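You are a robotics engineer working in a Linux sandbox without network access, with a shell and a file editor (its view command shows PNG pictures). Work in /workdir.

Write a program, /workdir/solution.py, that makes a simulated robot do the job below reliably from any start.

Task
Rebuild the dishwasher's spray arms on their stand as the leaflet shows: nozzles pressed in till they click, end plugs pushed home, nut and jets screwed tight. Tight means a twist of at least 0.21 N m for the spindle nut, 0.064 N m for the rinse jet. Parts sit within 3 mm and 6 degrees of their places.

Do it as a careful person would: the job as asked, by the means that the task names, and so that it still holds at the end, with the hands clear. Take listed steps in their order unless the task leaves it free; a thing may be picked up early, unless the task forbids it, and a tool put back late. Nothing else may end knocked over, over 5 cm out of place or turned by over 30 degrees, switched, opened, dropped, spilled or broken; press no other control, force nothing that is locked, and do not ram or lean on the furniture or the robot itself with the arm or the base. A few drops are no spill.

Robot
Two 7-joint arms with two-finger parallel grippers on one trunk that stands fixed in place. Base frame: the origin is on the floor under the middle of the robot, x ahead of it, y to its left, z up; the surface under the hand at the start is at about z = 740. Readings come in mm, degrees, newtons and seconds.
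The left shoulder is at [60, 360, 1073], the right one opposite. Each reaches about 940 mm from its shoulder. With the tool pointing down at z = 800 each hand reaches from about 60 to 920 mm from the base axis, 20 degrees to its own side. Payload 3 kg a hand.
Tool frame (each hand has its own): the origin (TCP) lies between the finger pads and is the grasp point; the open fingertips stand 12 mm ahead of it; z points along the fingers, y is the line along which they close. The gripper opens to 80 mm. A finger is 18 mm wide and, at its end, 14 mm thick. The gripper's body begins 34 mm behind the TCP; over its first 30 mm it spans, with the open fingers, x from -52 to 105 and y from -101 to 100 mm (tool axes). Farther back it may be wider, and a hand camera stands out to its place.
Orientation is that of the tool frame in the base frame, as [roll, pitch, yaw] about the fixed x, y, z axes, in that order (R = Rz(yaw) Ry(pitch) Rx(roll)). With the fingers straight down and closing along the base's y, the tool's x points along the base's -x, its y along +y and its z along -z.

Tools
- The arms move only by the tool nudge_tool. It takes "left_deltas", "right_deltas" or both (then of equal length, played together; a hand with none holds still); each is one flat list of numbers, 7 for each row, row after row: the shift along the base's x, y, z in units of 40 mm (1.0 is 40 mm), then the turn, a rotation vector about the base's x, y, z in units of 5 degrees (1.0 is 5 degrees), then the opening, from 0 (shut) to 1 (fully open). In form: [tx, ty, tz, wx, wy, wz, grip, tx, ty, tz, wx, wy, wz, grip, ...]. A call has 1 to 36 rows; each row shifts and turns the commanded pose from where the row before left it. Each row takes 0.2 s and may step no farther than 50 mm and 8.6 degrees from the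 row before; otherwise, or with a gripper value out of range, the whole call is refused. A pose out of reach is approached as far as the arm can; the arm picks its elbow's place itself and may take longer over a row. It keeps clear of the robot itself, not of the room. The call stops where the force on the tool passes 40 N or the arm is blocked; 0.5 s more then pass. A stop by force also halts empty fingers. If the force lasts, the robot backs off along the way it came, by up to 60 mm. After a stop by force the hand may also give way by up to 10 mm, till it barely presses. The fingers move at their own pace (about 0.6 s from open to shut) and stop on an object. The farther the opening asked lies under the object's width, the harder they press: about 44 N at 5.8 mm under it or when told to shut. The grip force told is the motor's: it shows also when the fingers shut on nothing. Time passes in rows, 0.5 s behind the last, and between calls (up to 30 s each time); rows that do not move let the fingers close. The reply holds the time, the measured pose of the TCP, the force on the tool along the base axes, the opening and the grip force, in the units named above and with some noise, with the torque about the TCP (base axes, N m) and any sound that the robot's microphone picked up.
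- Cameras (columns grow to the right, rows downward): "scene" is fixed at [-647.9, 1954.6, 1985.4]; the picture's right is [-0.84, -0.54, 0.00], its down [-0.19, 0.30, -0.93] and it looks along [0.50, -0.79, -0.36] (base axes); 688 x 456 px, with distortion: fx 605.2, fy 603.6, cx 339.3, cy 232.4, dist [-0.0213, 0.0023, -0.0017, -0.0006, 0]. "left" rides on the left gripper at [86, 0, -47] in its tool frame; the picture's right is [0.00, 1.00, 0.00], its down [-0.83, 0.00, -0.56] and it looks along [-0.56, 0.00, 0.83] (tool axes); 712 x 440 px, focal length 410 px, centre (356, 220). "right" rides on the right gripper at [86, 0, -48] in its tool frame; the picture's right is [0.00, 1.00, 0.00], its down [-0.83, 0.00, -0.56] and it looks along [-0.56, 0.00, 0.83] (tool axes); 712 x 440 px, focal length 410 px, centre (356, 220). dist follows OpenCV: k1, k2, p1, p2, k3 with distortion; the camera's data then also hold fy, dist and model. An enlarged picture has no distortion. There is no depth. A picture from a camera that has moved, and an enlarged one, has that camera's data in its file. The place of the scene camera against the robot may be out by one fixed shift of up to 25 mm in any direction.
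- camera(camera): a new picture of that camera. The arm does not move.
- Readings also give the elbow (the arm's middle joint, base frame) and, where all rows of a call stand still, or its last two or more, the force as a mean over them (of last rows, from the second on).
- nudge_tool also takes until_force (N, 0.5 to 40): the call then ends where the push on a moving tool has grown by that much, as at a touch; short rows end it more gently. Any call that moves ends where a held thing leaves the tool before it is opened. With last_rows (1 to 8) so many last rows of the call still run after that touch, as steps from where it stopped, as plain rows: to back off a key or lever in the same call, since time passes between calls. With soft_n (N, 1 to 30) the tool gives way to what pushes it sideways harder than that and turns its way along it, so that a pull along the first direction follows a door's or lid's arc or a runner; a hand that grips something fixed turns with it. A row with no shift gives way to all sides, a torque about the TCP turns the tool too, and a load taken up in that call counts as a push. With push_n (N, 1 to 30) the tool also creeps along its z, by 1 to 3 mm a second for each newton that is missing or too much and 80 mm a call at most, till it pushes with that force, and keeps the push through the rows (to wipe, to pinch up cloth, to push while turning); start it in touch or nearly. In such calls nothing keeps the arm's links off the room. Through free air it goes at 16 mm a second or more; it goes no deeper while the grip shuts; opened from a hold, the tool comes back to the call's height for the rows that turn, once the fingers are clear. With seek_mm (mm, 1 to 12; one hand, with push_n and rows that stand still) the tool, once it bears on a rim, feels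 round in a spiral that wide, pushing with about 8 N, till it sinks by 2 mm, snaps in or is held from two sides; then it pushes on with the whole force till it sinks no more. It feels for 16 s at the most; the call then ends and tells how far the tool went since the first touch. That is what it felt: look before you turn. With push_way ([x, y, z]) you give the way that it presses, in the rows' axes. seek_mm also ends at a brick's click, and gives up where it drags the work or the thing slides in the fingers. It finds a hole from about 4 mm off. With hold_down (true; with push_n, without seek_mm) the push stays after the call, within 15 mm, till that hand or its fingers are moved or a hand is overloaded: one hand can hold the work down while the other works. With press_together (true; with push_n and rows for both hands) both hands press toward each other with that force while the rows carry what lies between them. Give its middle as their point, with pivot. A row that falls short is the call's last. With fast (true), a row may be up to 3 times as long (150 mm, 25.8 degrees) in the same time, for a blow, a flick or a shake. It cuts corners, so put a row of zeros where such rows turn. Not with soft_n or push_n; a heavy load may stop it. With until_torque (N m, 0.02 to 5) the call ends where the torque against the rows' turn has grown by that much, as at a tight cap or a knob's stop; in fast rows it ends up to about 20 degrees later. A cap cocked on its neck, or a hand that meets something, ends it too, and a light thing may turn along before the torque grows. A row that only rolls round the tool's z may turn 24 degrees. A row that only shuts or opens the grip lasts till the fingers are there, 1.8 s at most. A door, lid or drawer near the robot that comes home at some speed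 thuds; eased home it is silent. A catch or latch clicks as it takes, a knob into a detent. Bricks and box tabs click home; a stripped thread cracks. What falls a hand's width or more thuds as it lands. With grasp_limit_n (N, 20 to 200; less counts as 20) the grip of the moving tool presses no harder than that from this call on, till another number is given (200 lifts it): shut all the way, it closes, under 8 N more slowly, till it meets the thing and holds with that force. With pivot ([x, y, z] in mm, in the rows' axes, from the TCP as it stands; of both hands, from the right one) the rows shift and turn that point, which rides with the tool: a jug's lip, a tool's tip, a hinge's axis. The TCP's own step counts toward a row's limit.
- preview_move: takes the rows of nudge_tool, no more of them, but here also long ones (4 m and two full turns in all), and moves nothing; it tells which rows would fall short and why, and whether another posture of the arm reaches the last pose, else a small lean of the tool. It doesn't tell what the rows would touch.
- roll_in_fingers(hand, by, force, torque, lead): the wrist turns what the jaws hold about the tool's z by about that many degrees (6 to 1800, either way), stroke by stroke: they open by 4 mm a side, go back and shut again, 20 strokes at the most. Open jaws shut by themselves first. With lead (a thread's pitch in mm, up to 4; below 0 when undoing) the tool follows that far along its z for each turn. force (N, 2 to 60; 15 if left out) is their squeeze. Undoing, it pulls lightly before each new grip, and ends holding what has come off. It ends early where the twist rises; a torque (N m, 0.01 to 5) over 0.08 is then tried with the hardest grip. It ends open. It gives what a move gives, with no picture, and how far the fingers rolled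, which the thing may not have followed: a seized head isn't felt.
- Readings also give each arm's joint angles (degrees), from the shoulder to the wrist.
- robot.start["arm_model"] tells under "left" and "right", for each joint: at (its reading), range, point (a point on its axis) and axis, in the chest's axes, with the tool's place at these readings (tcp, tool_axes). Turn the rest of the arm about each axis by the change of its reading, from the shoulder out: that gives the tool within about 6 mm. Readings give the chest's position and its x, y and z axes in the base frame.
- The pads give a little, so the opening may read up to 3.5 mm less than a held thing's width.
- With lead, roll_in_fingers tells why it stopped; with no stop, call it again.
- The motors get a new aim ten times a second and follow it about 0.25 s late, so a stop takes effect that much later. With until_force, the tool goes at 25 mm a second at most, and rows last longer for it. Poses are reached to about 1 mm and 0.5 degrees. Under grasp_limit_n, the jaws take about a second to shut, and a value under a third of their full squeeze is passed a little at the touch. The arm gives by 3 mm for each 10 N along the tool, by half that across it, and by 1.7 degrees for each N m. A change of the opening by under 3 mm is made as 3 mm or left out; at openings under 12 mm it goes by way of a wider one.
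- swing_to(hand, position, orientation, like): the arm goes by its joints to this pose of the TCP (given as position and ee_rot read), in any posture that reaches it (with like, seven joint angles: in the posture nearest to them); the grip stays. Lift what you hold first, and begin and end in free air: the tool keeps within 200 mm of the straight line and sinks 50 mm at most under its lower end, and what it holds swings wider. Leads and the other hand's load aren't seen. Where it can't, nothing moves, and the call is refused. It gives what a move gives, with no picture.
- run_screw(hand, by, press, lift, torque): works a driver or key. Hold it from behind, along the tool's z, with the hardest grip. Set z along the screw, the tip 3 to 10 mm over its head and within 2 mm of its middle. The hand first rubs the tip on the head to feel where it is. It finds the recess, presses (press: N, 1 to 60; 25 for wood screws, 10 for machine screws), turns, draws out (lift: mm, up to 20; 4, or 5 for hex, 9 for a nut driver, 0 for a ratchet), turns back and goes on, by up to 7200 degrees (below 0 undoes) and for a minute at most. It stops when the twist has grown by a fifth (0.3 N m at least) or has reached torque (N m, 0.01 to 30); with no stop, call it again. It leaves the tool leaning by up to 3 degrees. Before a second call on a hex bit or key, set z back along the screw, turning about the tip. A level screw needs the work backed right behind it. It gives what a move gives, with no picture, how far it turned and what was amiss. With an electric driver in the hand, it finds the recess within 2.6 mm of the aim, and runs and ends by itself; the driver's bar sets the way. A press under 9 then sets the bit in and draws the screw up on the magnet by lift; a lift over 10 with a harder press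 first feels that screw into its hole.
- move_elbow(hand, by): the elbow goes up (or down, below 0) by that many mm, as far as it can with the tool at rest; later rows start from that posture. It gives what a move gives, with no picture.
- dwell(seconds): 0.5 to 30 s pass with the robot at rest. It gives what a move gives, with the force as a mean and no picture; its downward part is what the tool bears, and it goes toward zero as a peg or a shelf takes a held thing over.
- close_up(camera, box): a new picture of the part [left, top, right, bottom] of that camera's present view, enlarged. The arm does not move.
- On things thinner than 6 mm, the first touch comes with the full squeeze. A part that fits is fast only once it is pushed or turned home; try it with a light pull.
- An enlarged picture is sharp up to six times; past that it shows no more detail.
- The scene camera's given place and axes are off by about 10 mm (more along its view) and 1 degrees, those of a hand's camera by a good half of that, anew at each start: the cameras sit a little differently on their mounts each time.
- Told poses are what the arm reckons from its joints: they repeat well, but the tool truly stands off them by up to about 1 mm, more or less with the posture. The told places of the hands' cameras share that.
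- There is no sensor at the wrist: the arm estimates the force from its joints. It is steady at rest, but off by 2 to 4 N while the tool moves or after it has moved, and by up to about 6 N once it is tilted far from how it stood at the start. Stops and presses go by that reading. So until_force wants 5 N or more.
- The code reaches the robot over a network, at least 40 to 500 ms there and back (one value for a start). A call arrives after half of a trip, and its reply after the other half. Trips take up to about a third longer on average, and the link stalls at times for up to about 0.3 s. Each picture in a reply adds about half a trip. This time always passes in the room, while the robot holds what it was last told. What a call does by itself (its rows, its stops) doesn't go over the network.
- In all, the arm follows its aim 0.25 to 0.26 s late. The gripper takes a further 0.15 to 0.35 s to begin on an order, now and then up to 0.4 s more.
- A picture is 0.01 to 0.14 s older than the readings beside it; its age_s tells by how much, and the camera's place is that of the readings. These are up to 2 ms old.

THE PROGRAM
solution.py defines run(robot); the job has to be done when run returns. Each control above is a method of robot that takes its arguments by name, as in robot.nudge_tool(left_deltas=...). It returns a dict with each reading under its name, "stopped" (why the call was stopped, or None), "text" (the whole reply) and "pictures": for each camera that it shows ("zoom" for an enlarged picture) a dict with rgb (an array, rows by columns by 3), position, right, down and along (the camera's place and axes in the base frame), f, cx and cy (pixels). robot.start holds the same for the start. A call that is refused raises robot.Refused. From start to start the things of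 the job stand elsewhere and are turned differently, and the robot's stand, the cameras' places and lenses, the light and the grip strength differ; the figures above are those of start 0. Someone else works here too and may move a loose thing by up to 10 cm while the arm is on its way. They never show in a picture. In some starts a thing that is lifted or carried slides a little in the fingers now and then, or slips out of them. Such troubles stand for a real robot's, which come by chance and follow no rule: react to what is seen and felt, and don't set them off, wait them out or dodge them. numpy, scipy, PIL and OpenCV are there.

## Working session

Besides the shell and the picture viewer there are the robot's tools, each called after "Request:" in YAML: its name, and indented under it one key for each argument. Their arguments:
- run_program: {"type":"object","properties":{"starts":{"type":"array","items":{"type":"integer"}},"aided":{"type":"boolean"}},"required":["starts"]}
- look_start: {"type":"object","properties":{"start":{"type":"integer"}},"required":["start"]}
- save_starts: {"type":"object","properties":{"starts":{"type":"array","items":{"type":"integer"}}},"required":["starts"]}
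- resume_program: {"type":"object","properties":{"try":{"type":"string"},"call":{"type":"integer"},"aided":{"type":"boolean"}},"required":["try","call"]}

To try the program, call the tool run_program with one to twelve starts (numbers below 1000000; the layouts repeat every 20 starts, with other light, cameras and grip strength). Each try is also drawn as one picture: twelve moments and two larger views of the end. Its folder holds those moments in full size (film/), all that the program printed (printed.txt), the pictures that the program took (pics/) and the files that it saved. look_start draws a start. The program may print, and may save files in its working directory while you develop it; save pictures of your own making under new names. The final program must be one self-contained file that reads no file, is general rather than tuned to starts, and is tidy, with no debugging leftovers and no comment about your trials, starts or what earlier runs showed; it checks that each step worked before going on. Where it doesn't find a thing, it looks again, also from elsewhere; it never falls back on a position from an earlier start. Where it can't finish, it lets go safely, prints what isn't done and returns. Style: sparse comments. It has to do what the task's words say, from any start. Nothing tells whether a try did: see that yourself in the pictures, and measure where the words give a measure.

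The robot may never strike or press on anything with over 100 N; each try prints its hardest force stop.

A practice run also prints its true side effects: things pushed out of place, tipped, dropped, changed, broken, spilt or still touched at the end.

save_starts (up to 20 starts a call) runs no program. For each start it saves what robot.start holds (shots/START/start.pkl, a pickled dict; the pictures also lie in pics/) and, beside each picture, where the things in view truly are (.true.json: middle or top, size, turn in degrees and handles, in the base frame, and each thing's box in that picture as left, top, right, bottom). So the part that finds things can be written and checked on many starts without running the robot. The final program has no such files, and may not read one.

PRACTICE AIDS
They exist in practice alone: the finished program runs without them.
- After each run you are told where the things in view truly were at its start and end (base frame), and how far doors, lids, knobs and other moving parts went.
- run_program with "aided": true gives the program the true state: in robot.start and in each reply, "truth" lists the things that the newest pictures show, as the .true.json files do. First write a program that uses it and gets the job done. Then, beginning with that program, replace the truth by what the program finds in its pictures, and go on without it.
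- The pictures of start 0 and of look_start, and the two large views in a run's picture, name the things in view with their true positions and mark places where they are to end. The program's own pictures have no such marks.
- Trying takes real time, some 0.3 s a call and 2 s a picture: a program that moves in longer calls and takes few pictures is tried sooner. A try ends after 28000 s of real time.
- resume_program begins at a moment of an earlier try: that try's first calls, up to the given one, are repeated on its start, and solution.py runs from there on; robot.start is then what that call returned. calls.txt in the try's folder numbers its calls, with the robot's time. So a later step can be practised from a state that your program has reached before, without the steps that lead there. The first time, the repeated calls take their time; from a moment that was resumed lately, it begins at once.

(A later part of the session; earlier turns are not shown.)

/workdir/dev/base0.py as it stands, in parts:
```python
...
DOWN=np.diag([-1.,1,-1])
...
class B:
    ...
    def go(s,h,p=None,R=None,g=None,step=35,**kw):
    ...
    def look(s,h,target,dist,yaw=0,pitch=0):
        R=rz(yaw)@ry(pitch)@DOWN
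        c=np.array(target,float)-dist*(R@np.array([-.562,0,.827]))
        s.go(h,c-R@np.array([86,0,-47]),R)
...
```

View /tmp/m.png

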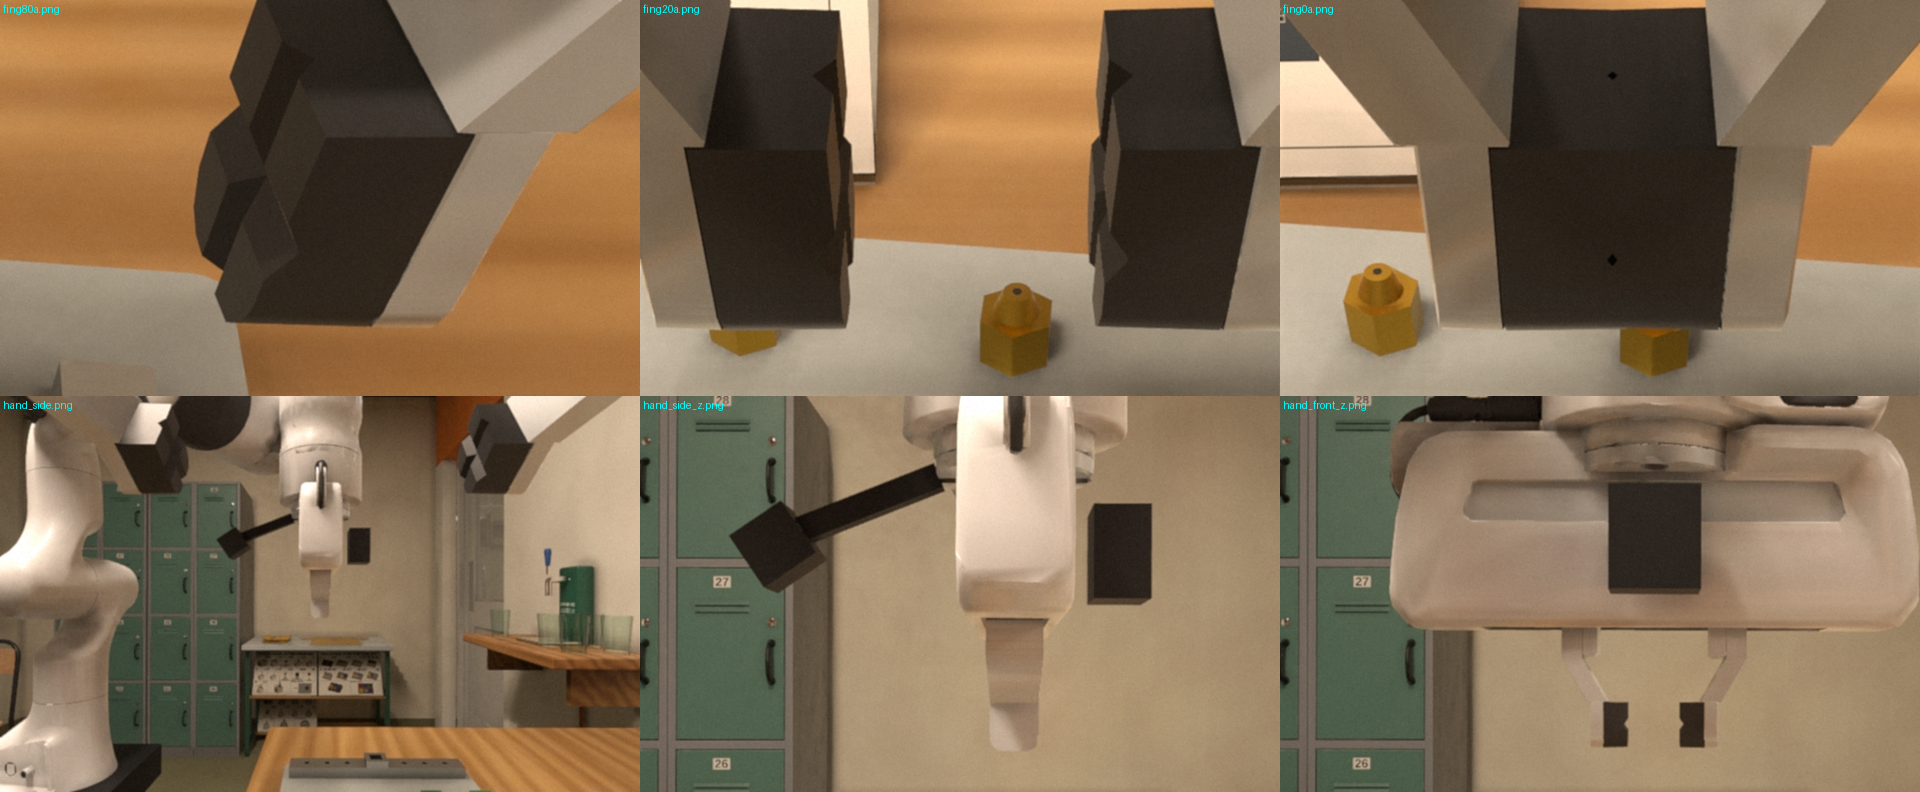

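```bash
cd /workdir; head -42 runs/004_start0/printed.txt; cat runs/004_start0/pics/*zoom.json | head -c 1500
```

```text
left -> [ 500.  400. 1050.] got [499.0, 399.7, 1049.7] [-179.9, 0.2, 179.8] None []
right -> [540. -85. 920.] got [540.0, -84.6, 920.2] [-179.9, 0.0, 179.9] None []
[0, 0, 0] (0, 0, 0) t 4.8 [540.0, -84.7, 920.3] [180.0, 0.0, -180.0] [-0.8, -1.1, 0.2] 80.0
[0, 0, 0] (0, 0, 0) t 5.7 [540.0, -84.7, 920.3] [180.0, 0.0, -180.0] [-0.9, -1.2, 0.1] 80.0
[0, 0, 0] (0, 0, 0) t 6.5 [540.0, -84.7, 920.3] [180.0, 0.0, -180.0] [-0.9, -1.2, 0.3] 80.0
[0.3, 0, 0] (0, 0, 0) t 7.4 [540.0, -84.7, 920.3] [180.0, 0.0, -180.0] [-1.0, -1.0, 0.1] 80.0
[0.3, 0, 0] (0, 0, 0) t 8.2 [540.5, -85.0, 920.2] [180.0, 0.0, -180.0] [-0.4, 0.2, -1.5] 80.0
[0.3, 0, 0] (0, 0, 0) t 9.1 [540.5, -84.7, 920.4] [180.0, 0.0, -180.0] [0.1, 0.0, -1.4] 80.0
[0.3, 0, 0] (0, 0, 0) t 10.0 [540.5, -84.7, 920.4] [180.0, 0.0, -180.0] [-0.1, 0.2, -1.5] 80.0
[-0.3, 0, 0] (0, 0, 0) t 10.9 [540.5, -84.7, 920.4] [180.0, 0.0, -180.0] [-0.1, 0.2, -1.4] 80.0
[-0.3, 0, 0] (0, 0, 0) t 11.7 [540.5, -84.7, 920.4] [180.0, 0.0, -180.0] [-0.1, 0.1, -1.5] 80.0
[-0.3, 0, 0] (0, 0, 0) t 12.6 [540.5, -84.7, 920.4] [180.0, 0.0, -180.0] [-0.2, 0.3, -1.6] 80.0
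[-0.3, 0, 0] (0, 0, 0) t 13.4 [540.5, -84.7, 920.4] [180.0, 0.0, -180.0] [0.0, 0.0, -1.5] 80.0
[0, 0.5, 0] (0, 0, 0) t 14.3 [540.5, -84.7, 920.4] [180.0, 0.0, -180.0] [-0.1, 0.1, -1.4] 80.0
[0, 0.5, 0] (0, 0, 0) t 15.2 [540.0, -84.0, 920.6] [180.0, 0.0, -180.0] [0.2, -0.5, -1.5] 80.0
[0, 0.5, 0] (0, 0, 0) t 16.0 [540.0, -84.0, 920.6] [180.0, 0.0, -180.0] [0.1, -0.4, -1.6] 80.0
[0, -0.5, 0] (0, 0, 0) t 16.9 [540.0, -84.0, 920.6] [180.0, 0.0, -180.0] [0.1, -0.3, -1.6] 80.0
[0, -0.5, 0] (0, 0, 0) t 17.8 [540.0, -84.0, 920.6] [180.0, 0.0, -180.0] [0.0, -0.4, -1.7] 80.0
[0, -0.5, 0] (0, 0, 0) t 18.6 [540.4, -84.7, 920.4] [180.0, 0.0, -180.0] [-0.4, 0.7, -0.8] 80.0
[0, 0, -0.5] (0, 0, 0) t 19.5 [540.0, -85.2, 919.8] [180.0, 0.0, -180.0] [0.6, 0.2, 0.1] 80.0
[0, 0, -0.5] (0, 0, 0) t 20.4 [540.1, -85.1, 918.9] [180.0, 0.0, -180.0] [0.5, 0.4, 0.2] 80.0
[0, 0, -0.5] (0, 0, 0) t 21.2 [540.1, -85.1, 919.0] [180.0, 0.0, -180.0] [0.4, 0.3, 0.3] 80.0
[0, 0, 0.5] (0, 0, 0) t 22.1 [540.1, -85.1, 919.0] [180.0, 0.0, -180.0] [0.3, 0.3, 0.3] 80.0
[0, 0, 0.5] (0, 0, 0) t 23.0 [540.2, -85.2, 919.9] [180.0, 0.0, -180.0] [0.3, 0.1, -0.7] 80.0
[0, 0, 0.5] (0, 0, 0) t 23.9 [540.1, -85.2, 919.9] [180.0, 0.0, -180.0] [0.3, -0.1, -0.7] 80.0
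[0, 0, 30] (0, 0, 0) t 24.7 [540.1, -85.5, 950.6] [180.0, 0.0, -180.0] [-0.1, 0.9, -3.8] 80.0
[0, 0, 0] (0, 0, 0) t 25.6 [540.0, -85.3, 950.4] [180.0, 0.0, -180.0] [-0.1, 1.2, -3.5] 80.0
[0, 0, -30] (0, 0, 0) t 26.5 [540.1, -84.9, 921.2] [180.0, 0.0, 179.9] [-0.5, 0.9, -0.2] 80.0
[0, 0, 0] (0, 0, 0) t 27.3 [540.3, -85.1, 920.1] [180.0, 0.0, -180.0] [0.6, 1.0, 0.3] 80.0
[0, 0, 30] (0, 0, 0) t 29.4 [539.8, -85.5, 950.1] [180.0, 0.0, -180.0] [-0.5, 1.0, -2.9] 80.0
[0, 0, -30] (0, 0, 0) t 31.5 [540.3, -85.3, 920.4] [180.0, 0.0, -180.0] [-0.5, 0.9, 0.7] 80.0
[0, 30, 0] (0, 0, 0) t 32.3 [540.5, -55.1, 920.1] [-179.9, 0.0, 179.9] [-0.7, -1.3, 0.0] 80.0
[0, -30, 0] (0, 0, 0) t 33.2 [539.6, -85.3, 920.0] [179.9, 0.0, -180.0] [-0.8, 1.5, -1.8] 80.0
[30, 0, 0] (0, 0, 0) t 34.2 [570.3, -85.5, 920.3] [-179.9, -0.1, -180.0] [-0.6, 0.3, 0.2] 80.0
[-30, 0, 0] (0, 0, 0) t 35.1 [540.1, -85.4, 920.4] [180.0, 0.1, 179.9] [2.1, -0.9, -1.3] 80.0
[0, 0, 0] [0, 0, 0.3] t 36.0 [540.3, -85.3, 920.7] [180.0, 0.0, -180.0] [1.5, -1.5, -0.9] 80.0
[0, 0, 0] [0, 0.3, 0] t 36.8 [540.3, -85.3, 920.6] [180.0, 0.0, -180.0] [1.6, -1.5, -0.9] 80.0
[0, 0, 0] [0.3, 0, 0] t 37.7 [540.4, -85.4, 920.7] [179.6, -0.3, -179.5] [1.2, -0.9, -1.0] 80.0
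time: 39.3
left_position: [499.6, 399.9, 1049.2]
left_ee_rot: [-180.0, 0.0, 179.9]
left_wrist_force: [-0.5, 1.1, -1.2]
{"position": [473.7, -379.6, 946.6], "right": [0.0051, 1.0, 0.0008], "down": [0.8283, -0.0046, 0.5604], "along": [0.5604, -0.0022, -0.8283], "f": 1527.9, "cx": 1068.2, "cy": -335.6, "age_s": 0.039}{"position": [473.8, -379.5, 946.7], "right": [0.0051, 1.0, 0.0008], "down": [0.8283, -0.0046, 0.5604], "along": [0.5604, -0.0022, -0.8283], "f": 1454.0, "cx": 356.0, "cy": -319.4, "age_s": 0.03}{"position": [473.8, -379.5, 946.7], "right": [0.0051, 1.0, 0.0008], "down": [0.8282, -0.0046, 0.5604], "along": [0.5604, -0.0022, -0.8282], "f": 1454.0, "cx": 356.0, "cy": -319.4, "age_s": 0.017}{"position": [499.2, -288.3, 1055.4], "right": [-1.0, 0.0056, -0.0008], "down": [-0.0008, 0.0019, 1.0], "along": [0.0056, 1.0, -0.0019], "f": 1122.1, "cx": 295.8, "cy": 118.7, "age_s": 0.025}{"position": [499.3, -288.3, 1055.4], "right": [-1.0, 0.0056, -0.0007], "down": [-0.0007, 0.0022, 1.0], "along": [0.0056, 1.0, -0.0022], "f": 1122.1, "cx": 295.8, "cy": 118.7, "age_s": 0.046}
```

```bash
cd /workdir; python3 -c "
import pickle,numpy as np
from scipy.spatial.transform import Rotation as Rot
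for s in range(20):
    d=pickle.load(open(f'shots/{s}/start.pkl','rb'))
    o=f'{s} '
    for h in ['left','right']:
        p=d['pictures'][h]; R=Rot.from_euler('xyz',d[h+'_ee_rot'],degrees=True).as_matrix()
        o+=f\"{np.round(d[h+'_position'])} {np.round(R.T@(p['position']-d[h+'_position']),1)} {np.round(R.T@p['along'],3)} {p['f']} {p['cx']} {p['rgb'].shape[:2]} {'dist' in p} |\"
    print(o, d['pictures']['scene']['position'], d['chest position'])
"; python3 -c "import cv2,scipy,numpy;print(cv2.__version__,scipy.__version__,numpy.__version__)"
```

```text
0 [ 640.  201. 1029.] [ 85.4   0.6 -48.1] [-0.563 -0.     0.827] 409.8 356.0 (440, 712) False |[ 544. -232. 1052.] [ 86.1  -0.3 -47.1] [-0.562 -0.001  0.827] 409.8 356.0 (440, 712) False | [-647.9 1954.6 1985.4] [0.1, -0.1, 1072.9]
1 [ 569.  180. 1027.] [ 86.4   0.3 -48.7] [-0.562 -0.001  0.827] 409.8 356.0 (440, 712) False |[ 484. -223. 1030.] [ 85.3   0.  -46.9] [-0.561 -0.002  0.828] 409.8 356.0 (440, 712) False | [-5.8200e+01  4.0000e-01  1.4832e+03] [-0.0, -0.1, 1072.9]
2 [ 526.  186. 1020.] [ 85.6  -0.6 -48.2] [-0.563  0.002  0.827] 409.8 356.0 (440, 712) False |[ 628. -263. 1072.] [ 85.1   0.3 -46. ] [-0.562  0.001  0.827] 409.8 356.0 (440, 712) False | [-310.3 1500.7 2105.8] [-0.0, -0.0, 1073.1]
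3 [ 564.  306. 1010.] [ 85.5   0.9 -48.7] [-0.562 -0.002  0.827] 409.8 356.0 (440, 712) False |[ 407.  -54. 1053.] [ 85.9  -0.5 -47.1] [-0.563 -0.002  0.827] 409.8 356.0 (440, 712) False | [  67.5 1957.5 2030.1] [-0.1, -0.0, 1073.0]
4 [ 549.  328. 1085.] [ 85.9   0.5 -48.5] [-0.562  0.001  0.827] 409.8 356.0 (440, 712) False |[ 572. -210. 1020.] [ 85.7  -0.3 -47.3] [-0.562  0.001  0.827] 409.8 356.0 (440, 712) False | [  74.  1898.4 1918.4] [0.1, 0.1, 1072.9]
5 [ 632.  257. 1087.] [ 86.5  -0.  -48.3] [-0.562 -0.     0.827] 409.8 356.0 (440, 712) False |[ 529. -290. 1047.] [ 85.2   0.3 -47.1] [-0.562 -0.     0.827] 409.8 356.0 (440, 712) False | [ -56.    -2.7 1486.3] [0.2, -0.1, 1073.0]
6 [ 472.  238. 1057.] [ 86.3   1.  -48.4] [-0.562 -0.001  0.827] 409.8 356.0 (440, 712) False |[ 501. -169. 1072.] [ 85.5  -0.3 -47. ] [-0.561  0.001  0.828] 409.8 356.0 (440, 712) False | [ -59.4   10.3 1482.5] [0.1, 0.1, 1073.0]
7 [ 644.  260. 1014.] [ 86.   -0.5 -48.4] [-0.562 -0.     0.827] 409.8 356.0 (440, 712) False |[ 653. -234.  986.] [ 86.    0.3 -47.4] [-0.561  0.     0.828] 409.8 356.0 (440, 712) False | [ -58.3   -3.  1483.2] [0.3, 0.1, 1072.9]
8 [ 521.  254. 1087.] [ 85.4  -0.8 -48.9] [-0.562 -0.     0.827] 409.8 356.0 (440, 712) False |[ 563. -151.  983.] [ 86.3   0.3 -47. ] [-0.562  0.001  0.827] 409.8 356.0 (440, 712) False | [ -57.2    3.2 1484.7] [0.0, 0.1, 1073.0]
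9 [ 644.  152. 1064.] [ 86.2  -0.4 -48.3] [-0.563 -0.     0.826] 409.8 356.0 (440, 712) False |[ 577. -349.  999.] [ 85.7   0.4 -47. ] [-0.564 -0.001  0.826] 409.8 356.0 (440, 712) False | [ -62.5  -15.4 1479.3] [-0.1, -0.1, 1073.0]
10 [ 427.  354. 1058.] [ 86.1   1.  -49. ] [-0.562  0.     0.827] 409.8 356.0 (440, 712) False |[ 545. -132.  990.] [ 85.4  -0.4 -46.9] [-0.562  0.001  0.827] 409.8 356.0 (440, 712) False | [ -65.    25.9 1478.9] [0.1, 0.0, 1073.1]
11 [ 567.  263. 1018.] [ 86.4   0.4 -48.4] [-0.563 -0.     0.827] 409.8 356.0 (440, 712) False |[ 627. -266. 1052.] [ 85.5  -0.3 -47. ] [-0.563 -0.     0.827] 409.8 356.0 (440, 712) False | [ -60.     7.  1481.3] [0.1, 0.1, 1072.9]
12 [ 590.  321. 1021.] [ 85.2   0.3 -48.5] [-0.563  0.001  0.827] 409.8 356.0 (440, 712) False |[ 519. -197. 1021.] [ 86.1   0.1 -47.1] [-0.562 -0.001  0.827] 409.8 356.0 (440, 712) False | [ -63.3   -3.2 1477. ] [-0.0, 0.1, 1073.1]
13 [ 610.  202. 1041.] [ 85.4   0.4 -48.2] [-0.563 -0.     0.826] 409.8 356.0 (440, 712) False |[ 473. -210. 1051.] [ 85.8  -0.5 -47.1] [-0.562 -0.001  0.827] 409.8 356.0 (440, 712) False | [-668.3 1813.9 1969. ] [-0.0, -0.1, 1073.1]
14 [ 475.  262. 1075.] [ 87.4   0.5 -48. ] [-0.564  0.001  0.826] 409.8 356.0 (440, 712) False |[ 512. -124. 1060.] [ 85.2   0.  -47. ] [-0.563  0.001  0.826] 409.8 356.0 (440, 712) False | [ -56.8   10.  1485.9] [-0.1, 0.1, 1073.0]
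15 [ 571.  310. 1072.] [ 85.2  -0.4 -48.4] [-0.563  0.002  0.826] 409.8 356.0 (440, 712) False |[ 498. -191.  984.] [ 86.   -0.2 -47.2] [-0.563  0.002  0.826] 409.8 356.0 (440, 712) False | [ -60.8   -4.1 1480.2] [-0.0, 0.0, 1073.0]
16 [481. 188. 989.] [ 86.4  -0.5 -48.5] [-0.563 -0.     0.827] 409.8 356.0 (440, 712) False |[ 529. -165.  994.] [ 85.3   0.7 -47. ] [-0.563  0.001  0.827] 409.8 356.0 (440, 712) False | [ -66.5    4.5 1473.4] [-0.0, 0.1, 1073.1]
17 [ 529.  134. 1044.] [ 85.2   0.3 -48.6] [-0.562  0.001  0.827] 409.8 356.0 (440, 712) False |[ 514. -305.  984.] [ 86.3  -0.2 -47. ] [-0.563  0.     0.827] 409.8 356.0 (440, 712) False | [ -63.9  -12.6 1477.1] [-0.1, 0.1, 1073.0]
18 [ 637.  273. 1082.] [ 85.    0.5 -48.8] [-0.563  0.001  0.826] 409.8 356.0 (440, 712) False |[ 580. -267. 1006.] [ 85.9  -0.4 -46.9] [-0.563  0.001  0.826] 409.8 356.0 (440, 712) False | [ -66.2  -13.3 1474.6] [0.2, -0.0, 1073.2]
19 [ 491.  160. 1091.] [ 86.2  -0.7 -48.6] [-0.564  0.002  0.826] 409.8 356.0 (440, 712) False |[ 489. -338. 1068.] [ 85.6   0.5 -47. ] [-0.564  0.001  0.826] 409.8 356.0 (440, 712) False | [ -66.7  -14.4 1474.3] [0.0, -0.1, 1072.8]
4.12.0 1.16.1 2.3.5
```

```bash
cd /workdir; cat dev/base0.py > solution.py; cat >> solution.py <<'EOF'
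def run(robot):
    b=B(robot)
    T={t['name']:t for t in robot.start['truth']}
    S=np.array(T['spray arm stand']['centre']); S[2]=760
    out=[]
    def rec(h,kind,box=None):
        r=robot.camera(camera=h) if box is None else robot.close_up(camera=h,box=[int(x) for x in box])
        pic=r['pictures'][h if box is None else 'zoom']
        out.append(dict(hand=h,kind=kind,pic=pic,last={k:v for k,v in b.last.items() if k!='pictures'},keys=list(r),truth=r.get('truth')))
        return pic
    for h,o,sg in (('right','left',1),('left','right',-1)):
        b.go(o,[450,400*sg,1050],DOWN)
        for yaw,pitch,dist in ((0,25,300),(-70,10,260),(70,10,260),(150,10,260),(0,-15,260),(0,0,200)):
            b.look(h,S,dist,yaw,pitch); b.last=robot.dwell(seconds=.5)
            rec(h,'stand')
        b.go(h,b.p[h]+[0,0,60])
        rec(h,'fing',[70,310,260,428]);rec(h,'fing',[452,310,642,428])
        b.go(h,g=0); b.last=robot.dwell(seconds=1)
        rec(h,'fing',[256,310,456,434])
        b.go(h,b.p[h]+[0,0,60],g=1)
    pickle.dump(out,open('calib.pkl','wb'))
    print(out[0]['keys'],out[-1]['keys'])
EOF
```

```text
(no output)
```

Request:
run_program:
  starts: [0,1,2,3,4,6]
  aided: true

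```text
start 0: the program ran to its end; ended at 72 s after 52 calls; force stops 0; side effects: none; picture: runs/005_start0/film.png
truly, at the start (base frame, mm): spray arm stand middle [547.0, -85.0, 793.0], turned -95.0 degrees; bearing bush middle [470.0, -304.0, 769.0], turned -97.0 degrees; steel wash arm middle [595.0, 325.0, 774.0], turned 0.0 degrees; steel rinse arm middle [569.0, -449.0, 768.0], turned -97.0 degrees; thrust ring middle [534.0, -312.0, 764.0], turned -97.0 degrees; arm end plug middle [655.0, 211.0, 775.0], turned -94.0 degrees; arm end plug middle [723.0, 211.0, 775.0], turned -94.0 degrees; spindle nut middle [617.0, -381.0, 768.0], turned -97.0 degrees; blue wash nozzle middle [426.0, 216.0, 748.0], turned 171.0 degrees; blue wash nozzle middle [595.0, 195.0, 763.0], turned -90.0 degrees; red wash nozzle middle [661.0, 383.0, 748.0], turned 127.0 degrees; rinse jet middle [703.0, -331.0, 765.0], turned -97.0 degrees; rinse jet middle [696.0, -391.0, 765.0], turned -97.0 degrees; grey nozzle board middle [595.0, 250.0, 750.0], turned -90.0 degrees; grey draining board middle [577.0, -372.0, 750.0], turned -97.0 degrees; spray arm leaflet middle [874.0, -144.0, 873.0], turned -89.0 degrees
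truly, at the end (base frame, mm): spray arm stand middle [547.0, -85.0, 793.0], turned -95.0 degrees; bearing bush middle [470.0, -304.0, 769.0], turned -97.0 degrees; steel wash arm middle [595.0, 325.0, 774.0], turned 0.0 degrees; square coupling middle [467.0, -371.0, 775.0], turned -97.0 degrees; steel rinse arm middle [569.0, -449.0, 768.0], turned -97.0 degrees; thrust ring middle [534.0, -312.0, 764.0], turned -97.0 degrees; arm end plug middle [655.0, 211.0, 775.0], turned -94.0 degrees; arm end plug middle [723.0, 211.0, 775.0], turned -94.0 degrees; spindle nut middle [617.0, -381.0, 768.0], turned -97.0 degrees; blue wash nozzle middle [426.0, 216.0, 748.0], turned 171.0 degrees; red wash nozzle middle [661.0, 383.0, 748.0], turned 127.0 degrees; rinse jet middle [703.0, -331.0, 765.0], turned -97.0 degrees; rinse jet middle [696.0, -391.0, 765.0], turned -97.0 degrees; grey draining board middle [577.0, -372.0, 750.0], turned -97.0 degrees; spray arm leaflet middle [874.0, -144.0, 873.0], turned -89.0 degrees; grey nozzle board middle [595.0, 250.0, 750.0], turned -90.0 degrees
left -> [ 450.  400. 1050.] got [449.3, 400.4, 1049.0] [-179.9, 0.2, 179.9] None []
right -> [557.1 -85.  977.2] got [557.3, -85.0, 978.2] [-179.9, -24.8, 179.9] None []
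right -> [536.7 -56.8 935.9] got [536.3, -56.9, 936.3] [-180.0, -10.1, 109.9] None []
right -> [ 536.7 -113.2  935.9] got [537.1, -112.5, 935.5] [179.9, -9.9, -109.8] None []
right -> [ 573.  -100.   935.9] got [572.7, -99.9, 935.5] [179.9, -10.0, -29.8] None []
right -> [445.4 -85.  906.7] got [445.4, -84.8, 907.5] [-179.9, 15.0, 179.7] None []
right -> [520.6 -85.  878.4] got [521.4, -84.6, 878.9] [-179.9, -0.2, -179.7] None []
right -> [520.6 -85.  938.4] got [520.6, -84.2, 938.6] [-179.9, -0.1, -179.8] None []
right -> [520.6 -85.  938.4] got [520.6, -84.2, 938.5] [-179.8, -0.1, -179.8] None []
right -> [520.6 -85.  998.4] got [520.8, -84.5, 999.2] [180.0, 0.2, -179.8] None []
right -> [ 450. -400. 1050.] got [449.8, -399.3, 1051.4] [-179.9, 0.1, -179.8] None []
left -> [557.1 -85.  977.2] got [557.3, -84.0, 977.4] [179.9, -24.7, 179.9] None []
left -> [536.7 -56.8 935.9] got [536.8, -56.7, 934.3] [179.9, -10.3, 110.1] None []
left -> [ 536.7 -113.2  935.9] got [535.8, -112.1, 935.4] [179.9, -9.9, -109.6] None []
left -> [ 573.  -100.   935.9] got [556.6, -105.3, 935.4] [-179.8, -10.1, -64.6] None []
left -> [445.4 -85.  906.7] got [429.6, -90.0, 907.0] [165.9, 10.5, 145.1] None []
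left -> [520.6 -85.  878.4] got [504.8, -89.6, 879.1] [174.4, -1.7, 146.0] None []
left -> [520.6 -85.  938.4] got [504.8, -90.0, 939.0] [174.4, -1.6, 146.0] None []
left -> [520.6 -85.  938.4] got [504.8, -89.5, 938.3] [174.4, -1.6, 146.0] None []
left -> [520.6 -85.  998.4] got [504.5, -89.4, 998.7] [174.3, -1.4, 146.0] None []
['stopped', 'text', 'taken', 'truth', 'pictures'] ['stopped', 'text', '3.55 times; it has an f, cx and cy of its own', 'truth', 'pictures']

start 1: the program ran to its end; ended at 70 s after 52 calls; force stops 0; side effects: none; picture: runs/005_start1/film.png
truly, at the start (base frame, mm): spray arm stand middle [583.0, -46.0, 793.0], turned -38.0 degrees; bearing bush middle [472.0, -246.0, 769.0], turned -99.0 degrees; steel wash arm middle [564.0, 352.0, 774.0], turned 17.0 degrees; square coupling middle [467.0, -313.0, 775.0], turned -99.0 degrees; steel rinse arm middle [566.0, -395.0, 768.0], turned -99.0 degrees; thrust ring middle [536.0, -256.0, 764.0], turned -99.0 degrees; arm end plug middle [655.0, 260.0, 775.0], turned -76.0 degrees; arm end plug middle [720.0, 281.0, 775.0], turned -76.0 degrees; spindle nut middle [616.0, -329.0, 768.0], turned -99.0 degrees; blue wash nozzle middle [456.0, 144.0, 748.0], turned -80.0 degrees; blue wash nozzle middle [533.0, 268.0, 763.0], turned -73.0 degrees; blue wash nozzle middle [550.0, 211.0, 763.0], turned -73.0 degrees; blue wash nozzle middle [423.0, 237.0, 748.0], turned -11.0 degrees; red wash nozzle middle [498.0, 195.0, 763.0], turned -73.0 degrees; red wash nozzle middle [585.0, 285.0, 763.0], turned -73.0 degrees; rinse jet middle [704.0, -282.0, 765.0], turned -99.0 degrees
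truly, at the end (base frame, mm): spray arm stand middle [643.0, -89.0, 793.0], turned -40.0 degrees; bearing bush middle [472.0, -246.0, 769.0], turned -99.0 degrees; steel wash arm middle [564.0, 352.0, 774.0], turned 17.0 degrees; square coupling middle [467.0, -313.0, 775.0], turned -99.0 degrees; steel rinse arm middle [566.0, -395.0, 768.0], turned -99.0 degrees; thrust ring middle [536.0, -256.0, 764.0], turned -99.0 degrees; arm end plug middle [655.0, 260.0, 775.0], turned -76.0 degrees; arm end plug middle [720.0, 281.0, 775.0], turned -76.0 degrees; spindle nut middle [616.0, -329.0, 768.0], turned -99.0 degrees; blue wash nozzle middle [533.0, 268.0, 763.0], turned -73.0 degrees; blue wash nozzle middle [550.0, 211.0, 763.0], turned -73.0 degrees; red wash nozzle middle [585.0, 285.0, 763.0], turned -73.0 degrees; rinse jet middle [704.0, -282.0, 765.0], turned -99.0 degrees; rinse jet middle [695.0, -341.0, 765.0], turned -99.0 degrees; grey draining board middle [577.0, -318.0, 750.0], turned -99.0 degrees; grey nozzle board middle [587.0, 280.0, 750.0], turned -73.0 degrees
left -> [ 450.  400. 1050.] got [449.7, 400.3, 1049.7] [-179.9, 0.0, 179.9] None []
right -> [593.1 -46.  977.2] got [593.7, -45.8, 977.9] [-179.8, -24.8, 179.8] None []
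right -> [572.7 -17.8 935.9] got [572.9, -18.1, 935.3] [-180.0, -10.0, 109.9] None []
right -> [572.7 -74.2 935.9] got [572.8, -74.2, 935.5] [179.9, -10.2, -109.7] None []
right -> [609.  -61.  935.9] got [609.0, -60.3, 935.7] [179.9, -9.9, -29.8] None []
right -> [481.4 -46.  906.7] got [481.3, -44.8, 907.3] [180.0, 15.0, 179.8] None []
right -> [556.6 -46.  878.4] got [557.4, -44.8, 878.6] [-180.0, -0.2, -179.7] None []
right -> [556.6 -46.  938.4] got [557.0, -45.9, 938.0] [-179.9, 0.0, -179.8] None []
right -> [556.6 -46.  938.4] got [557.1, -45.7, 938.1] [-179.9, 0.0, -179.8] None []
right -> [556.6 -46.  998.4] got [557.0, -45.1, 998.6] [179.9, -0.1, -179.7] None []
right -> [ 450. -400. 1050.] got [451.0, -398.4, 1050.3] [-179.8, 0.0, 180.0] None []
left -> [593.1 -46.  977.2] got [592.6, -46.4, 977.8] [179.6, -25.0, 180.0] None []
left -> [572.7 -17.8 935.9] got [572.0, -17.8, 936.1] [-179.8, -10.1, 109.9] None []
left -> [572.7 -74.2 935.9] got [572.1, -74.9, 935.7] [179.9, -10.2, -109.7] None []
left -> [609.  -61.  935.9] got [594.1, -67.3, 935.9] [-179.8, -10.0, -60.2] None []
left -> [481.4 -46.  906.7] got [466.8, -52.3, 907.2] [167.3, 11.5, 149.5] None []
left -> [556.6 -46.  878.4] got [542.1, -52.8, 879.0] [174.9, -1.4, 150.4] None []
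left -> [556.6 -46.  938.4] got [542.4, -51.9, 938.6] [174.9, -1.4, 150.4] None []
left -> [556.6 -46.  938.4] got [542.3, -52.0, 938.6] [174.9, -1.4, 150.4] None []
left -> [556.6 -46.  998.4] got [542.3, -51.3, 998.9] [175.1, -1.5, 150.3] None []
['stopped', 'text', 'taken', 'truth', 'pictures'] ['stopped', 'text', '3.55 times; it has an f, cx and cy of its own', 'truth', 'pictures']

start 2: the program ran to its end; ended at 78 s after 52 calls; force stops 0; side effects: none; picture: runs/005_start2/film.png
truly, at the start (base frame, mm): spray arm stand middle [674.0, -88.0, 793.0], turned 174.0 degrees; bearing bush middle [506.0, -348.0, 769.0], turned -73.0 degrees; steel wash arm middle [682.0, 374.0, 774.0], turned -5.0 degrees; square coupling middle [530.0, -411.0, 775.0], turned -73.0 degrees; steel rinse arm middle [655.0, -442.0, 768.0], turned -73.0 degrees; thrust ring middle [568.0, -329.0, 764.0], turned -73.0 degrees; arm end plug middle [731.0, 255.0, 775.0], turned -99.0 degrees; arm end plug middle [799.0, 249.0, 775.0], turned -99.0 degrees; spindle nut middle [671.0, -360.0, 768.0], turned -73.0 degrees; blue wash nozzle middle [473.0, 195.0, 748.0], turned -34.0 degrees; blue wash nozzle middle [500.0, 165.0, 748.0], turned 176.0 degrees; blue wash nozzle middle [561.0, 255.0, 763.0], turned 164.0 degrees; blue wash nozzle middle [670.0, 245.0, 763.0], turned -95.0 degrees; red wash nozzle middle [547.0, 122.0, 748.0], turned -167.0 degrees; red wash nozzle middle [676.0, 304.0, 763.0], turned -95.0 degrees; rinse jet middle [730.0, -279.0, 765.0], turned -73.0 degrees
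truly, at the end (base frame, mm): spray arm stand middle [674.0, -88.0, 793.0], turned 174.0 degrees; bearing bush middle [506.0, -348.0, 769.0], turned -73.0 degrees; steel wash arm middle [682.0, 374.0, 774.0], turned -5.0 degrees; square coupling middle [530.0, -411.0, 775.0], turned -73.0 degrees; steel rinse arm middle [655.0, -442.0, 768.0], turned -73.0 degrees; thrust ring middle [568.0, -329.0, 764.0], turned -73.0 degrees; arm end plug middle [731.0, 255.0, 775.0], turned -99.0 degrees; arm end plug middle [799.0, 249.0, 775.0], turned -99.0 degrees; spindle nut middle [671.0, -360.0, 768.0], turned -73.0 degrees; blue wash nozzle middle [473.0, 195.0, 748.0], turned -34.0 degrees; blue wash nozzle middle [500.0, 165.0, 748.0], turned 176.0 degrees; blue wash nozzle middle [561.0, 255.0, 763.0], turned 164.0 degrees; blue wash nozzle middle [670.0, 245.0, 763.0], turned -95.0 degrees; red wash nozzle middle [547.0, 122.0, 748.0], turned -167.0 degrees; red wash nozzle middle [676.0, 304.0, 763.0], turned -95.0 degrees; rinse jet middle [730.0, -279.0, 765.0], turned -73.0 degrees
left -> [ 450.  400. 1050.] got [449.3, 400.8, 1050.0] [-179.9, 0.0, 179.9] None []
right -> [684.1 -88.  977.2] got [684.2, -87.6, 977.9] [-179.8, -24.8, 179.8] None []
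right -> [663.7 -59.8 935.9] got [663.6, -60.4, 936.3] [179.7, -10.0, 110.1] None []
right -> [ 663.7 -116.2  935.9] got [663.7, -114.9, 936.5] [-179.8, -10.0, -109.7] None []
right -> [ 700.  -103.   935.9] got [700.1, -102.0, 936.0] [-179.7, -10.0, -29.9] None []
right -> [572.4 -88.  906.7] got [572.9, -87.4, 907.4] [-179.8, 15.1, -179.9] None []
right -> [647.6 -88.  878.4] got [647.7, -87.6, 879.6] [179.9, -0.3, -179.9] None []
right -> [647.6 -88.  938.4] got [647.4, -87.5, 939.4] [179.9, -0.1, -180.0] None []
right -> [647.6 -88.  938.4] got [647.6, -87.3, 939.5] [179.9, -0.1, -180.0] None []
right -> [647.6 -88.  998.4] got [647.4, -86.9, 998.8] [180.0, 0.0, -180.0] None []
right -> [ 450. -400. 1050.] got [449.4, -399.8, 1050.9] [179.8, 0.0, -180.0] None []
left -> [684.1 -88.  977.2] got [661.5, -42.4, 982.5] [-179.9, -22.6, -180.0] None []
left -> [663.7 -59.8 935.9] got [640.4, -14.2, 941.6] [-179.9, -7.5, 109.9] None []
left -> [ 663.7 -116.2  935.9] got [640.7, -70.0, 941.9] [179.8, -7.6, -109.8] None []
left -> [ 700.  -103.   935.9] got [661.5, -62.3, 941.6] [-179.9, -7.6, -63.5] None []
left -> [572.4 -88.  906.7] got [534.7, -47.1, 913.1] [166.0, 13.3, 145.5] None []
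left -> [647.6 -88.  878.4] got [609.1, -47.6, 885.6] [174.5, 0.4, 146.8] None []
left -> [647.6 -88.  938.4] got [609.5, -47.0, 944.5] [174.5, 0.5, 146.9] None []
left -> [647.6 -88.  938.4] got [609.4, -46.9, 944.6] [174.5, 0.5, 146.9] None []
left -> [647.6 -88.  998.4] got [609.1, -46.9, 1005.5] [174.4, 0.8, 146.9] None []
['stopped', 'text', 'taken', 'truth', 'pictures'] ['stopped', 'text', '3.55 times; it has an f, cx and cy of its own', 'truth', 'pictures']

start 3: the program ran to its end; ended at 69 s after 52 calls; force stops 0; side effects: none; picture: runs/005_start3/film.png
truly, at the start (base frame, mm): spray arm stand middle [484.0, 77.0, 793.0], turned 81.0 degrees; bearing bush middle [418.0, -165.0, 769.0], turned -99.0 degrees; steel wash arm middle [530.0, 418.0, 774.0], turned 1.0 degrees; square coupling middle [412.0, -232.0, 775.0], turned -99.0 degrees; steel rinse arm middle [510.0, -315.0, 768.0], turned -99.0 degrees; thrust ring middle [482.0, -176.0, 764.0], turned -99.0 degrees; arm end plug middle [591.0, 305.0, 775.0], turned -93.0 degrees; arm end plug middle [659.0, 306.0, 775.0], turned -93.0 degrees; spindle nut middle [562.0, -250.0, 768.0], turned -99.0 degrees; blue wash nozzle middle [421.0, 347.0, 763.0], turned -89.0 degrees; blue wash nozzle middle [518.0, 477.0, 748.0], turned -22.0 degrees; blue wash nozzle middle [476.0, 288.0, 763.0], turned -89.0 degrees; blue wash nozzle middle [531.0, 288.0, 763.0], turned -89.0 degrees; red wash nozzle middle [421.0, 287.0, 763.0], turned -89.0 degrees; red wash nozzle middle [362.0, 345.0, 748.0], turned -132.0 degrees; rinse jet middle [650.0, -204.0, 765.0], turned -99.0 degrees
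truly, at the end (base frame, mm): spray arm stand middle [484.0, 77.0, 793.0], turned 81.0 degrees; bearing bush middle [418.0, -165.0, 769.0], turned -99.0 degrees; steel wash arm middle [530.0, 418.0, 774.0], turned 1.0 degrees; square coupling middle [412.0, -232.0, 775.0], turned -99.0 degrees; steel rinse arm middle [510.0, -315.0, 768.0], turned -99.0 degrees; thrust ring middle [482.0, -176.0, 764.0], turned -99.0 degrees; arm end plug middle [591.0, 305.0, 775.0], turned -93.0 degrees; arm end plug middle [659.0, 306.0, 775.0], turned -93.0 degrees; spindle nut middle [562.0, -250.0, 768.0], turned -99.0 degrees; blue wash nozzle middle [421.0, 347.0, 763.0], turned -89.0 degrees; blue wash nozzle middle [518.0, 477.0, 748.0], turned -22.0 degrees; blue wash nozzle middle [476.0, 288.0, 763.0], turned -89.0 degrees; blue wash nozzle middle [531.0, 288.0, 763.0], turned -89.0 degrees; red wash nozzle middle [421.0, 287.0, 763.0], turned -89.0 degrees; red wash nozzle middle [362.0, 345.0, 748.0], turned -132.0 degrees; rinse jet middle [650.0, -204.0, 765.0], turned -99.0 degrees
left -> [ 450.  400. 1050.] got [450.1, 400.3, 1049.5] [-179.9, 0.1, 180.0] None []
right -> [494.1  77.  977.2] got [493.3, 77.5, 977.0] [179.9, -25.2, -180.0] None []
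right -> [473.7 105.2 935.9] got [473.0, 104.9, 935.5] [179.8, -10.2, 109.6] None []
right -> [473.7  48.8 935.9] got [473.4, 49.4, 935.9] [179.9, -10.1, -110.0] None []
right -> [510.   62.  935.9] got [509.7, 62.9, 935.8] [-180.0, -10.2, -29.9] None []
right -> [382.4  77.  906.7] got [382.3, 77.9, 907.2] [-180.0, 15.0, 179.7] None []
right -> [457.6  77.  878.4] got [457.6, 77.6, 879.4] [179.9, -0.3, -180.0] None []
right -> [457.6  77.  938.4] got [457.7, 77.7, 938.8] [179.9, -0.1, 179.9] None []
right -> [457.6  77.  938.4] got [457.2, 77.7, 939.2] [179.9, -0.1, 179.9] None []
right -> [457.6  77.  998.4] got [457.1, 77.4, 999.0] [179.8, 0.1, 179.9] None []
right -> [ 450. -400. 1050.] got [449.6, -400.4, 1051.3] [179.8, 0.1, -179.9] None []
left -> [494.1  77.  977.2] got [494.3, 77.5, 976.9] [180.0, -24.8, -179.9] None []
left -> [473.7 105.2 935.9] got [473.3, 106.5, 935.6] [-179.8, -10.2, 109.7] None []
left -> [473.7  48.8 935.9] got [473.6, 49.0, 934.8] [179.9, -9.9, -109.9] None []
left -> [510.   62.  935.9] got [502.2, 60.9, 935.5] [-179.7, -10.0, -46.0] None []
left -> [382.4  77.  906.7] got [374.8, 75.6, 907.2] [173.3, 14.0, 163.7] None []
left -> [457.6  77.  878.4] got [449.1, 74.4, 879.2] [177.3, -0.4, 164.2] None []
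left -> [457.6  77.  938.4] got [450.5, 74.4, 938.6] [177.3, -0.4, 164.2] None []
left -> [457.6  77.  938.4] got [450.5, 74.3, 938.6] [177.4, -0.4, 164.2] None []
left -> [457.6  77.  998.4] got [450.1, 74.1, 998.7] [177.2, -0.6, 164.1] None []
['stopped', 'text', 'taken', 'truth', 'pictures'] ['stopped', 'text', '3.55 times; it has an f, cx and cy of its own', 'truth', 'pictures']

start 4: the program crashed; ended at 0 s after 1 calls; force stops 0; side effects: none; picture: runs/005_start4/film.png
truly, at the start (base frame, mm): spray arm stand middle [635.0, 44.0, 793.0], turned 10.0 degrees; bearing bush middle [487.0, -214.0, 769.0], turned -99.0 degrees; steel wash arm middle [583.0, 375.0, 774.0], turned 0.0 degrees; square coupling middle [482.0, -281.0, 775.0], turned -99.0 degrees; steel rinse arm middle [581.0, -363.0, 768.0], turned -99.0 degrees; thrust ring middle [552.0, -224.0, 764.0], turned -99.0 degrees; arm end plug middle [643.0, 261.0, 775.0], turned -93.0 degrees; arm end plug middle [711.0, 262.0, 775.0], turned -93.0 degrees; spindle nut middle [631.0, -297.0, 768.0], turned -99.0 degrees; blue wash nozzle middle [473.0, 305.0, 763.0], turned -90.0 degrees; blue wash nozzle middle [499.0, 168.0, 748.0], turned -43.0 degrees; blue wash nozzle middle [528.0, 245.0, 763.0], turned -90.0 degrees; blue wash nozzle middle [543.0, 424.0, 748.0], turned 59.0 degrees; red wash nozzle middle [414.0, 234.0, 748.0], turned -142.0 degrees; red wash nozzle middle [583.0, 305.0, 763.0], turned -90.0 degrees; rinse jet middle [720.0, -250.0, 765.0], turned -99.0 degrees
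truly, at the end (base frame, mm): spray arm stand middle [635.0, 44.0, 793.0], turned 10.0 degrees; bearing bush middle [487.0, -214.0, 769.0], turned -99.0 degrees; steel wash arm middle [583.0, 375.0, 774.0], turned 0.0 degrees; square coupling middle [482.0, -281.0, 775.0], turned -99.0 degrees; steel rinse arm middle [581.0, -363.0, 768.0], turned -99.0 degrees; thrust ring middle [552.0, -224.0, 764.0], turned -99.0 degrees; arm end plug middle [643.0, 261.0, 775.0], turned -93.0 degrees; arm end plug middle [711.0, 262.0, 775.0], turned -93.0 degrees; spindle nut middle [631.0, -297.0, 768.0], turned -99.0 degrees; blue wash nozzle middle [473.0, 305.0, 763.0], turned -90.0 degrees; blue wash nozzle middle [499.0, 168.0, 748.0], turned -43.0 degrees; blue wash nozzle middle [528.0, 245.0, 763.0], turned -90.0 degrees; blue wash nozzle middle [543.0, 424.0, 748.0], turned 59.0 degrees; red wash nozzle middle [414.0, 234.0, 748.0], turned -142.0 degrees; red wash nozzle middle [583.0, 305.0, 763.0], turned -90.0 degrees; rinse jet middle [720.0, -250.0, 765.0], turned -99.0 degrees
Traceback (most recent call last):
  File "solution.py", line 51, in run
    b.go(o,[450,400*sg,1050],DOWN)
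    ~~~~^^^^^^^^^^^^^^^^^^^^^^^^^^
  File "solution.py", line 23, in go
    s.last=s.r.nudge_tool(**{h+'_deltas':[float(x) for r in rows[:36] for x in r]},**kw); rows=rows[36:]
           ~~~~~~~~~~~~~~^^^^^^^^^^^^^^^^^^^^^^^^^^^^^^^^^^^^^^^^^^^^^^^^^^^^^^^^^^^^^^^
Refused: 1.00125 is not a number from 0 to 1

start 6: the program ran to its end; ended at 85 s after 52 calls; force stops 0; side effects: none; picture: runs/005_start6/film.png
truly, at the start (base frame, mm): spray arm stand middle [595.0, -25.0, 793.0], turned 9.0 degrees; bearing bush middle [460.0, -265.0, 769.0], turned -84.0 degrees; steel wash arm middle [577.0, 450.0, 774.0], turned -3.0 degrees; square coupling middle [472.0, -331.0, 775.0], turned -84.0 degrees; steel rinse arm middle [588.0, -386.0, 768.0], turned -84.0 degrees; thrust ring middle [525.0, -259.0, 764.0], turned -84.0 degrees; arm end plug middle [631.0, 333.0, 775.0], turned -96.0 degrees; arm end plug middle [699.0, 330.0, 775.0], turned -96.0 degrees; spindle nut middle [621.0, -309.0, 768.0], turned -84.0 degrees; blue wash nozzle middle [464.0, 386.0, 763.0], turned -93.0 degrees; blue wash nozzle middle [519.0, 383.0, 763.0], turned -93.0 degrees; blue wash nozzle middle [516.0, 323.0, 763.0], turned -93.0 degrees; blue wash nozzle middle [571.0, 320.0, 763.0], turned -93.0 degrees; red wash nozzle middle [461.0, 326.0, 763.0], turned -93.0 degrees; red wash nozzle middle [402.0, 362.0, 748.0], turned 37.0 degrees; rinse jet middle [694.0, -241.0, 765.0], turned -84.0 degrees
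truly, at the end (base frame, mm): spray arm stand middle [595.0, -25.0, 793.0], turned 9.0 degrees; bearing bush middle [460.0, -265.0, 769.0], turned -84.0 degrees; steel wash arm middle [577.0, 450.0, 774.0], turned -3.0 degrees; square coupling middle [472.0, -331.0, 775.0], turned -84.0 degrees; steel rinse arm middle [588.0, -386.0, 768.0], turned -84.0 degrees; thrust ring middle [525.0, -259.0, 764.0], turned -84.0 degrees; spindle nut middle [621.0, -309.0, 768.0], turned -84.0 degrees; rinse jet middle [694.0, -241.0, 765.0], turned -84.0 degrees; rinse jet middle [700.0, -301.0, 765.0], turned -84.0 degrees; grey draining board middle [580.0, -308.0, 750.0], turned -84.0 degrees; spray arm leaflet middle [902.0, 150.0, 873.0], turned -97.0 degrees
left -> [ 450.  400. 1050.] got [449.2, 400.2, 1049.9] [-179.9, 0.0, 179.8] None []
right -> [605.1 -25.  977.2] got [605.5, -26.2, 977.6] [180.0, -25.0, -180.0] None []
right -> [584.7   3.2 935.9] got [584.2, 2.5, 936.5] [-179.9, -10.1, 110.0] None []
right -> [584.7 -53.2 935.9] got [584.4, -52.8, 936.4] [179.9, -10.2, -109.9] None []
right -> [621.  -40.  935.9] got [620.4, -39.4, 935.4] [-179.8, -10.1, -29.5] None []
right -> [493.4 -25.  906.7] got [493.5, -24.1, 907.1] [179.9, 14.9, 179.8] None []
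right -> [568.6 -25.  878.4] got [568.9, -23.9, 879.5] [-180.0, -0.3, -179.6] None []
right -> [568.6 -25.  938.4] got [569.2, -25.0, 939.0] [-180.0, -0.1, -179.7] None []
right -> [568.6 -25.  938.4] got [569.2, -24.9, 939.0] [-180.0, -0.1, -179.7] None []
right -> [568.6 -25.  998.4] got [568.9, -24.5, 999.2] [179.8, -0.2, -180.0] None []
right -> [ 450. -400. 1050.] got [450.0, -399.7, 1050.6] [179.9, 0.0, -179.8] None []
left -> [605.1 -25.  977.2] got [604.8, -25.3, 977.7] [179.8, -25.1, -179.9] None []
left -> [584.7   3.2 935.9] got [584.5, 2.9, 935.0] [-180.0, -10.1, 109.8] None []
left -> [584.7 -53.2 935.9] got [584.3, -53.3, 935.0] [179.9, -10.1, -109.9] None []
left -> [621.  -40.  935.9] got [608.5, -44.8, 936.1] [-180.0, -10.1, -58.1] None []
left -> [493.4 -25.  906.7] got [480.9, -29.3, 906.8] [168.3, 12.3, 151.4] None []
left -> [568.6 -25.  878.4] got [555.9, -29.9, 879.0] [175.3, -1.4, 152.3] None []
left -> [568.6 -25.  938.4] got [555.9, -29.4, 938.9] [175.2, -1.2, 152.3] None []
left -> [568.6 -25.  938.4] got [555.6, -29.6, 938.9] [175.2, -1.3, 152.3] None []
left -> [568.6 -25.  998.4] got [556.7, -29.1, 998.7] [175.5, -1.4, 152.4] None []
['stopped', 'text', 'taken', 'truth', 'pictures'] ['stopped', 'text', '3.55 times; it has an f, cx and cy of its own', 'truth', 'pictures']
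```

```bash
ls /workdir/runs
```

```text
002_start0
003_start0
004_start0
005_start0
005_start1
005_start2
005_start3
005_start4
005_start6
```

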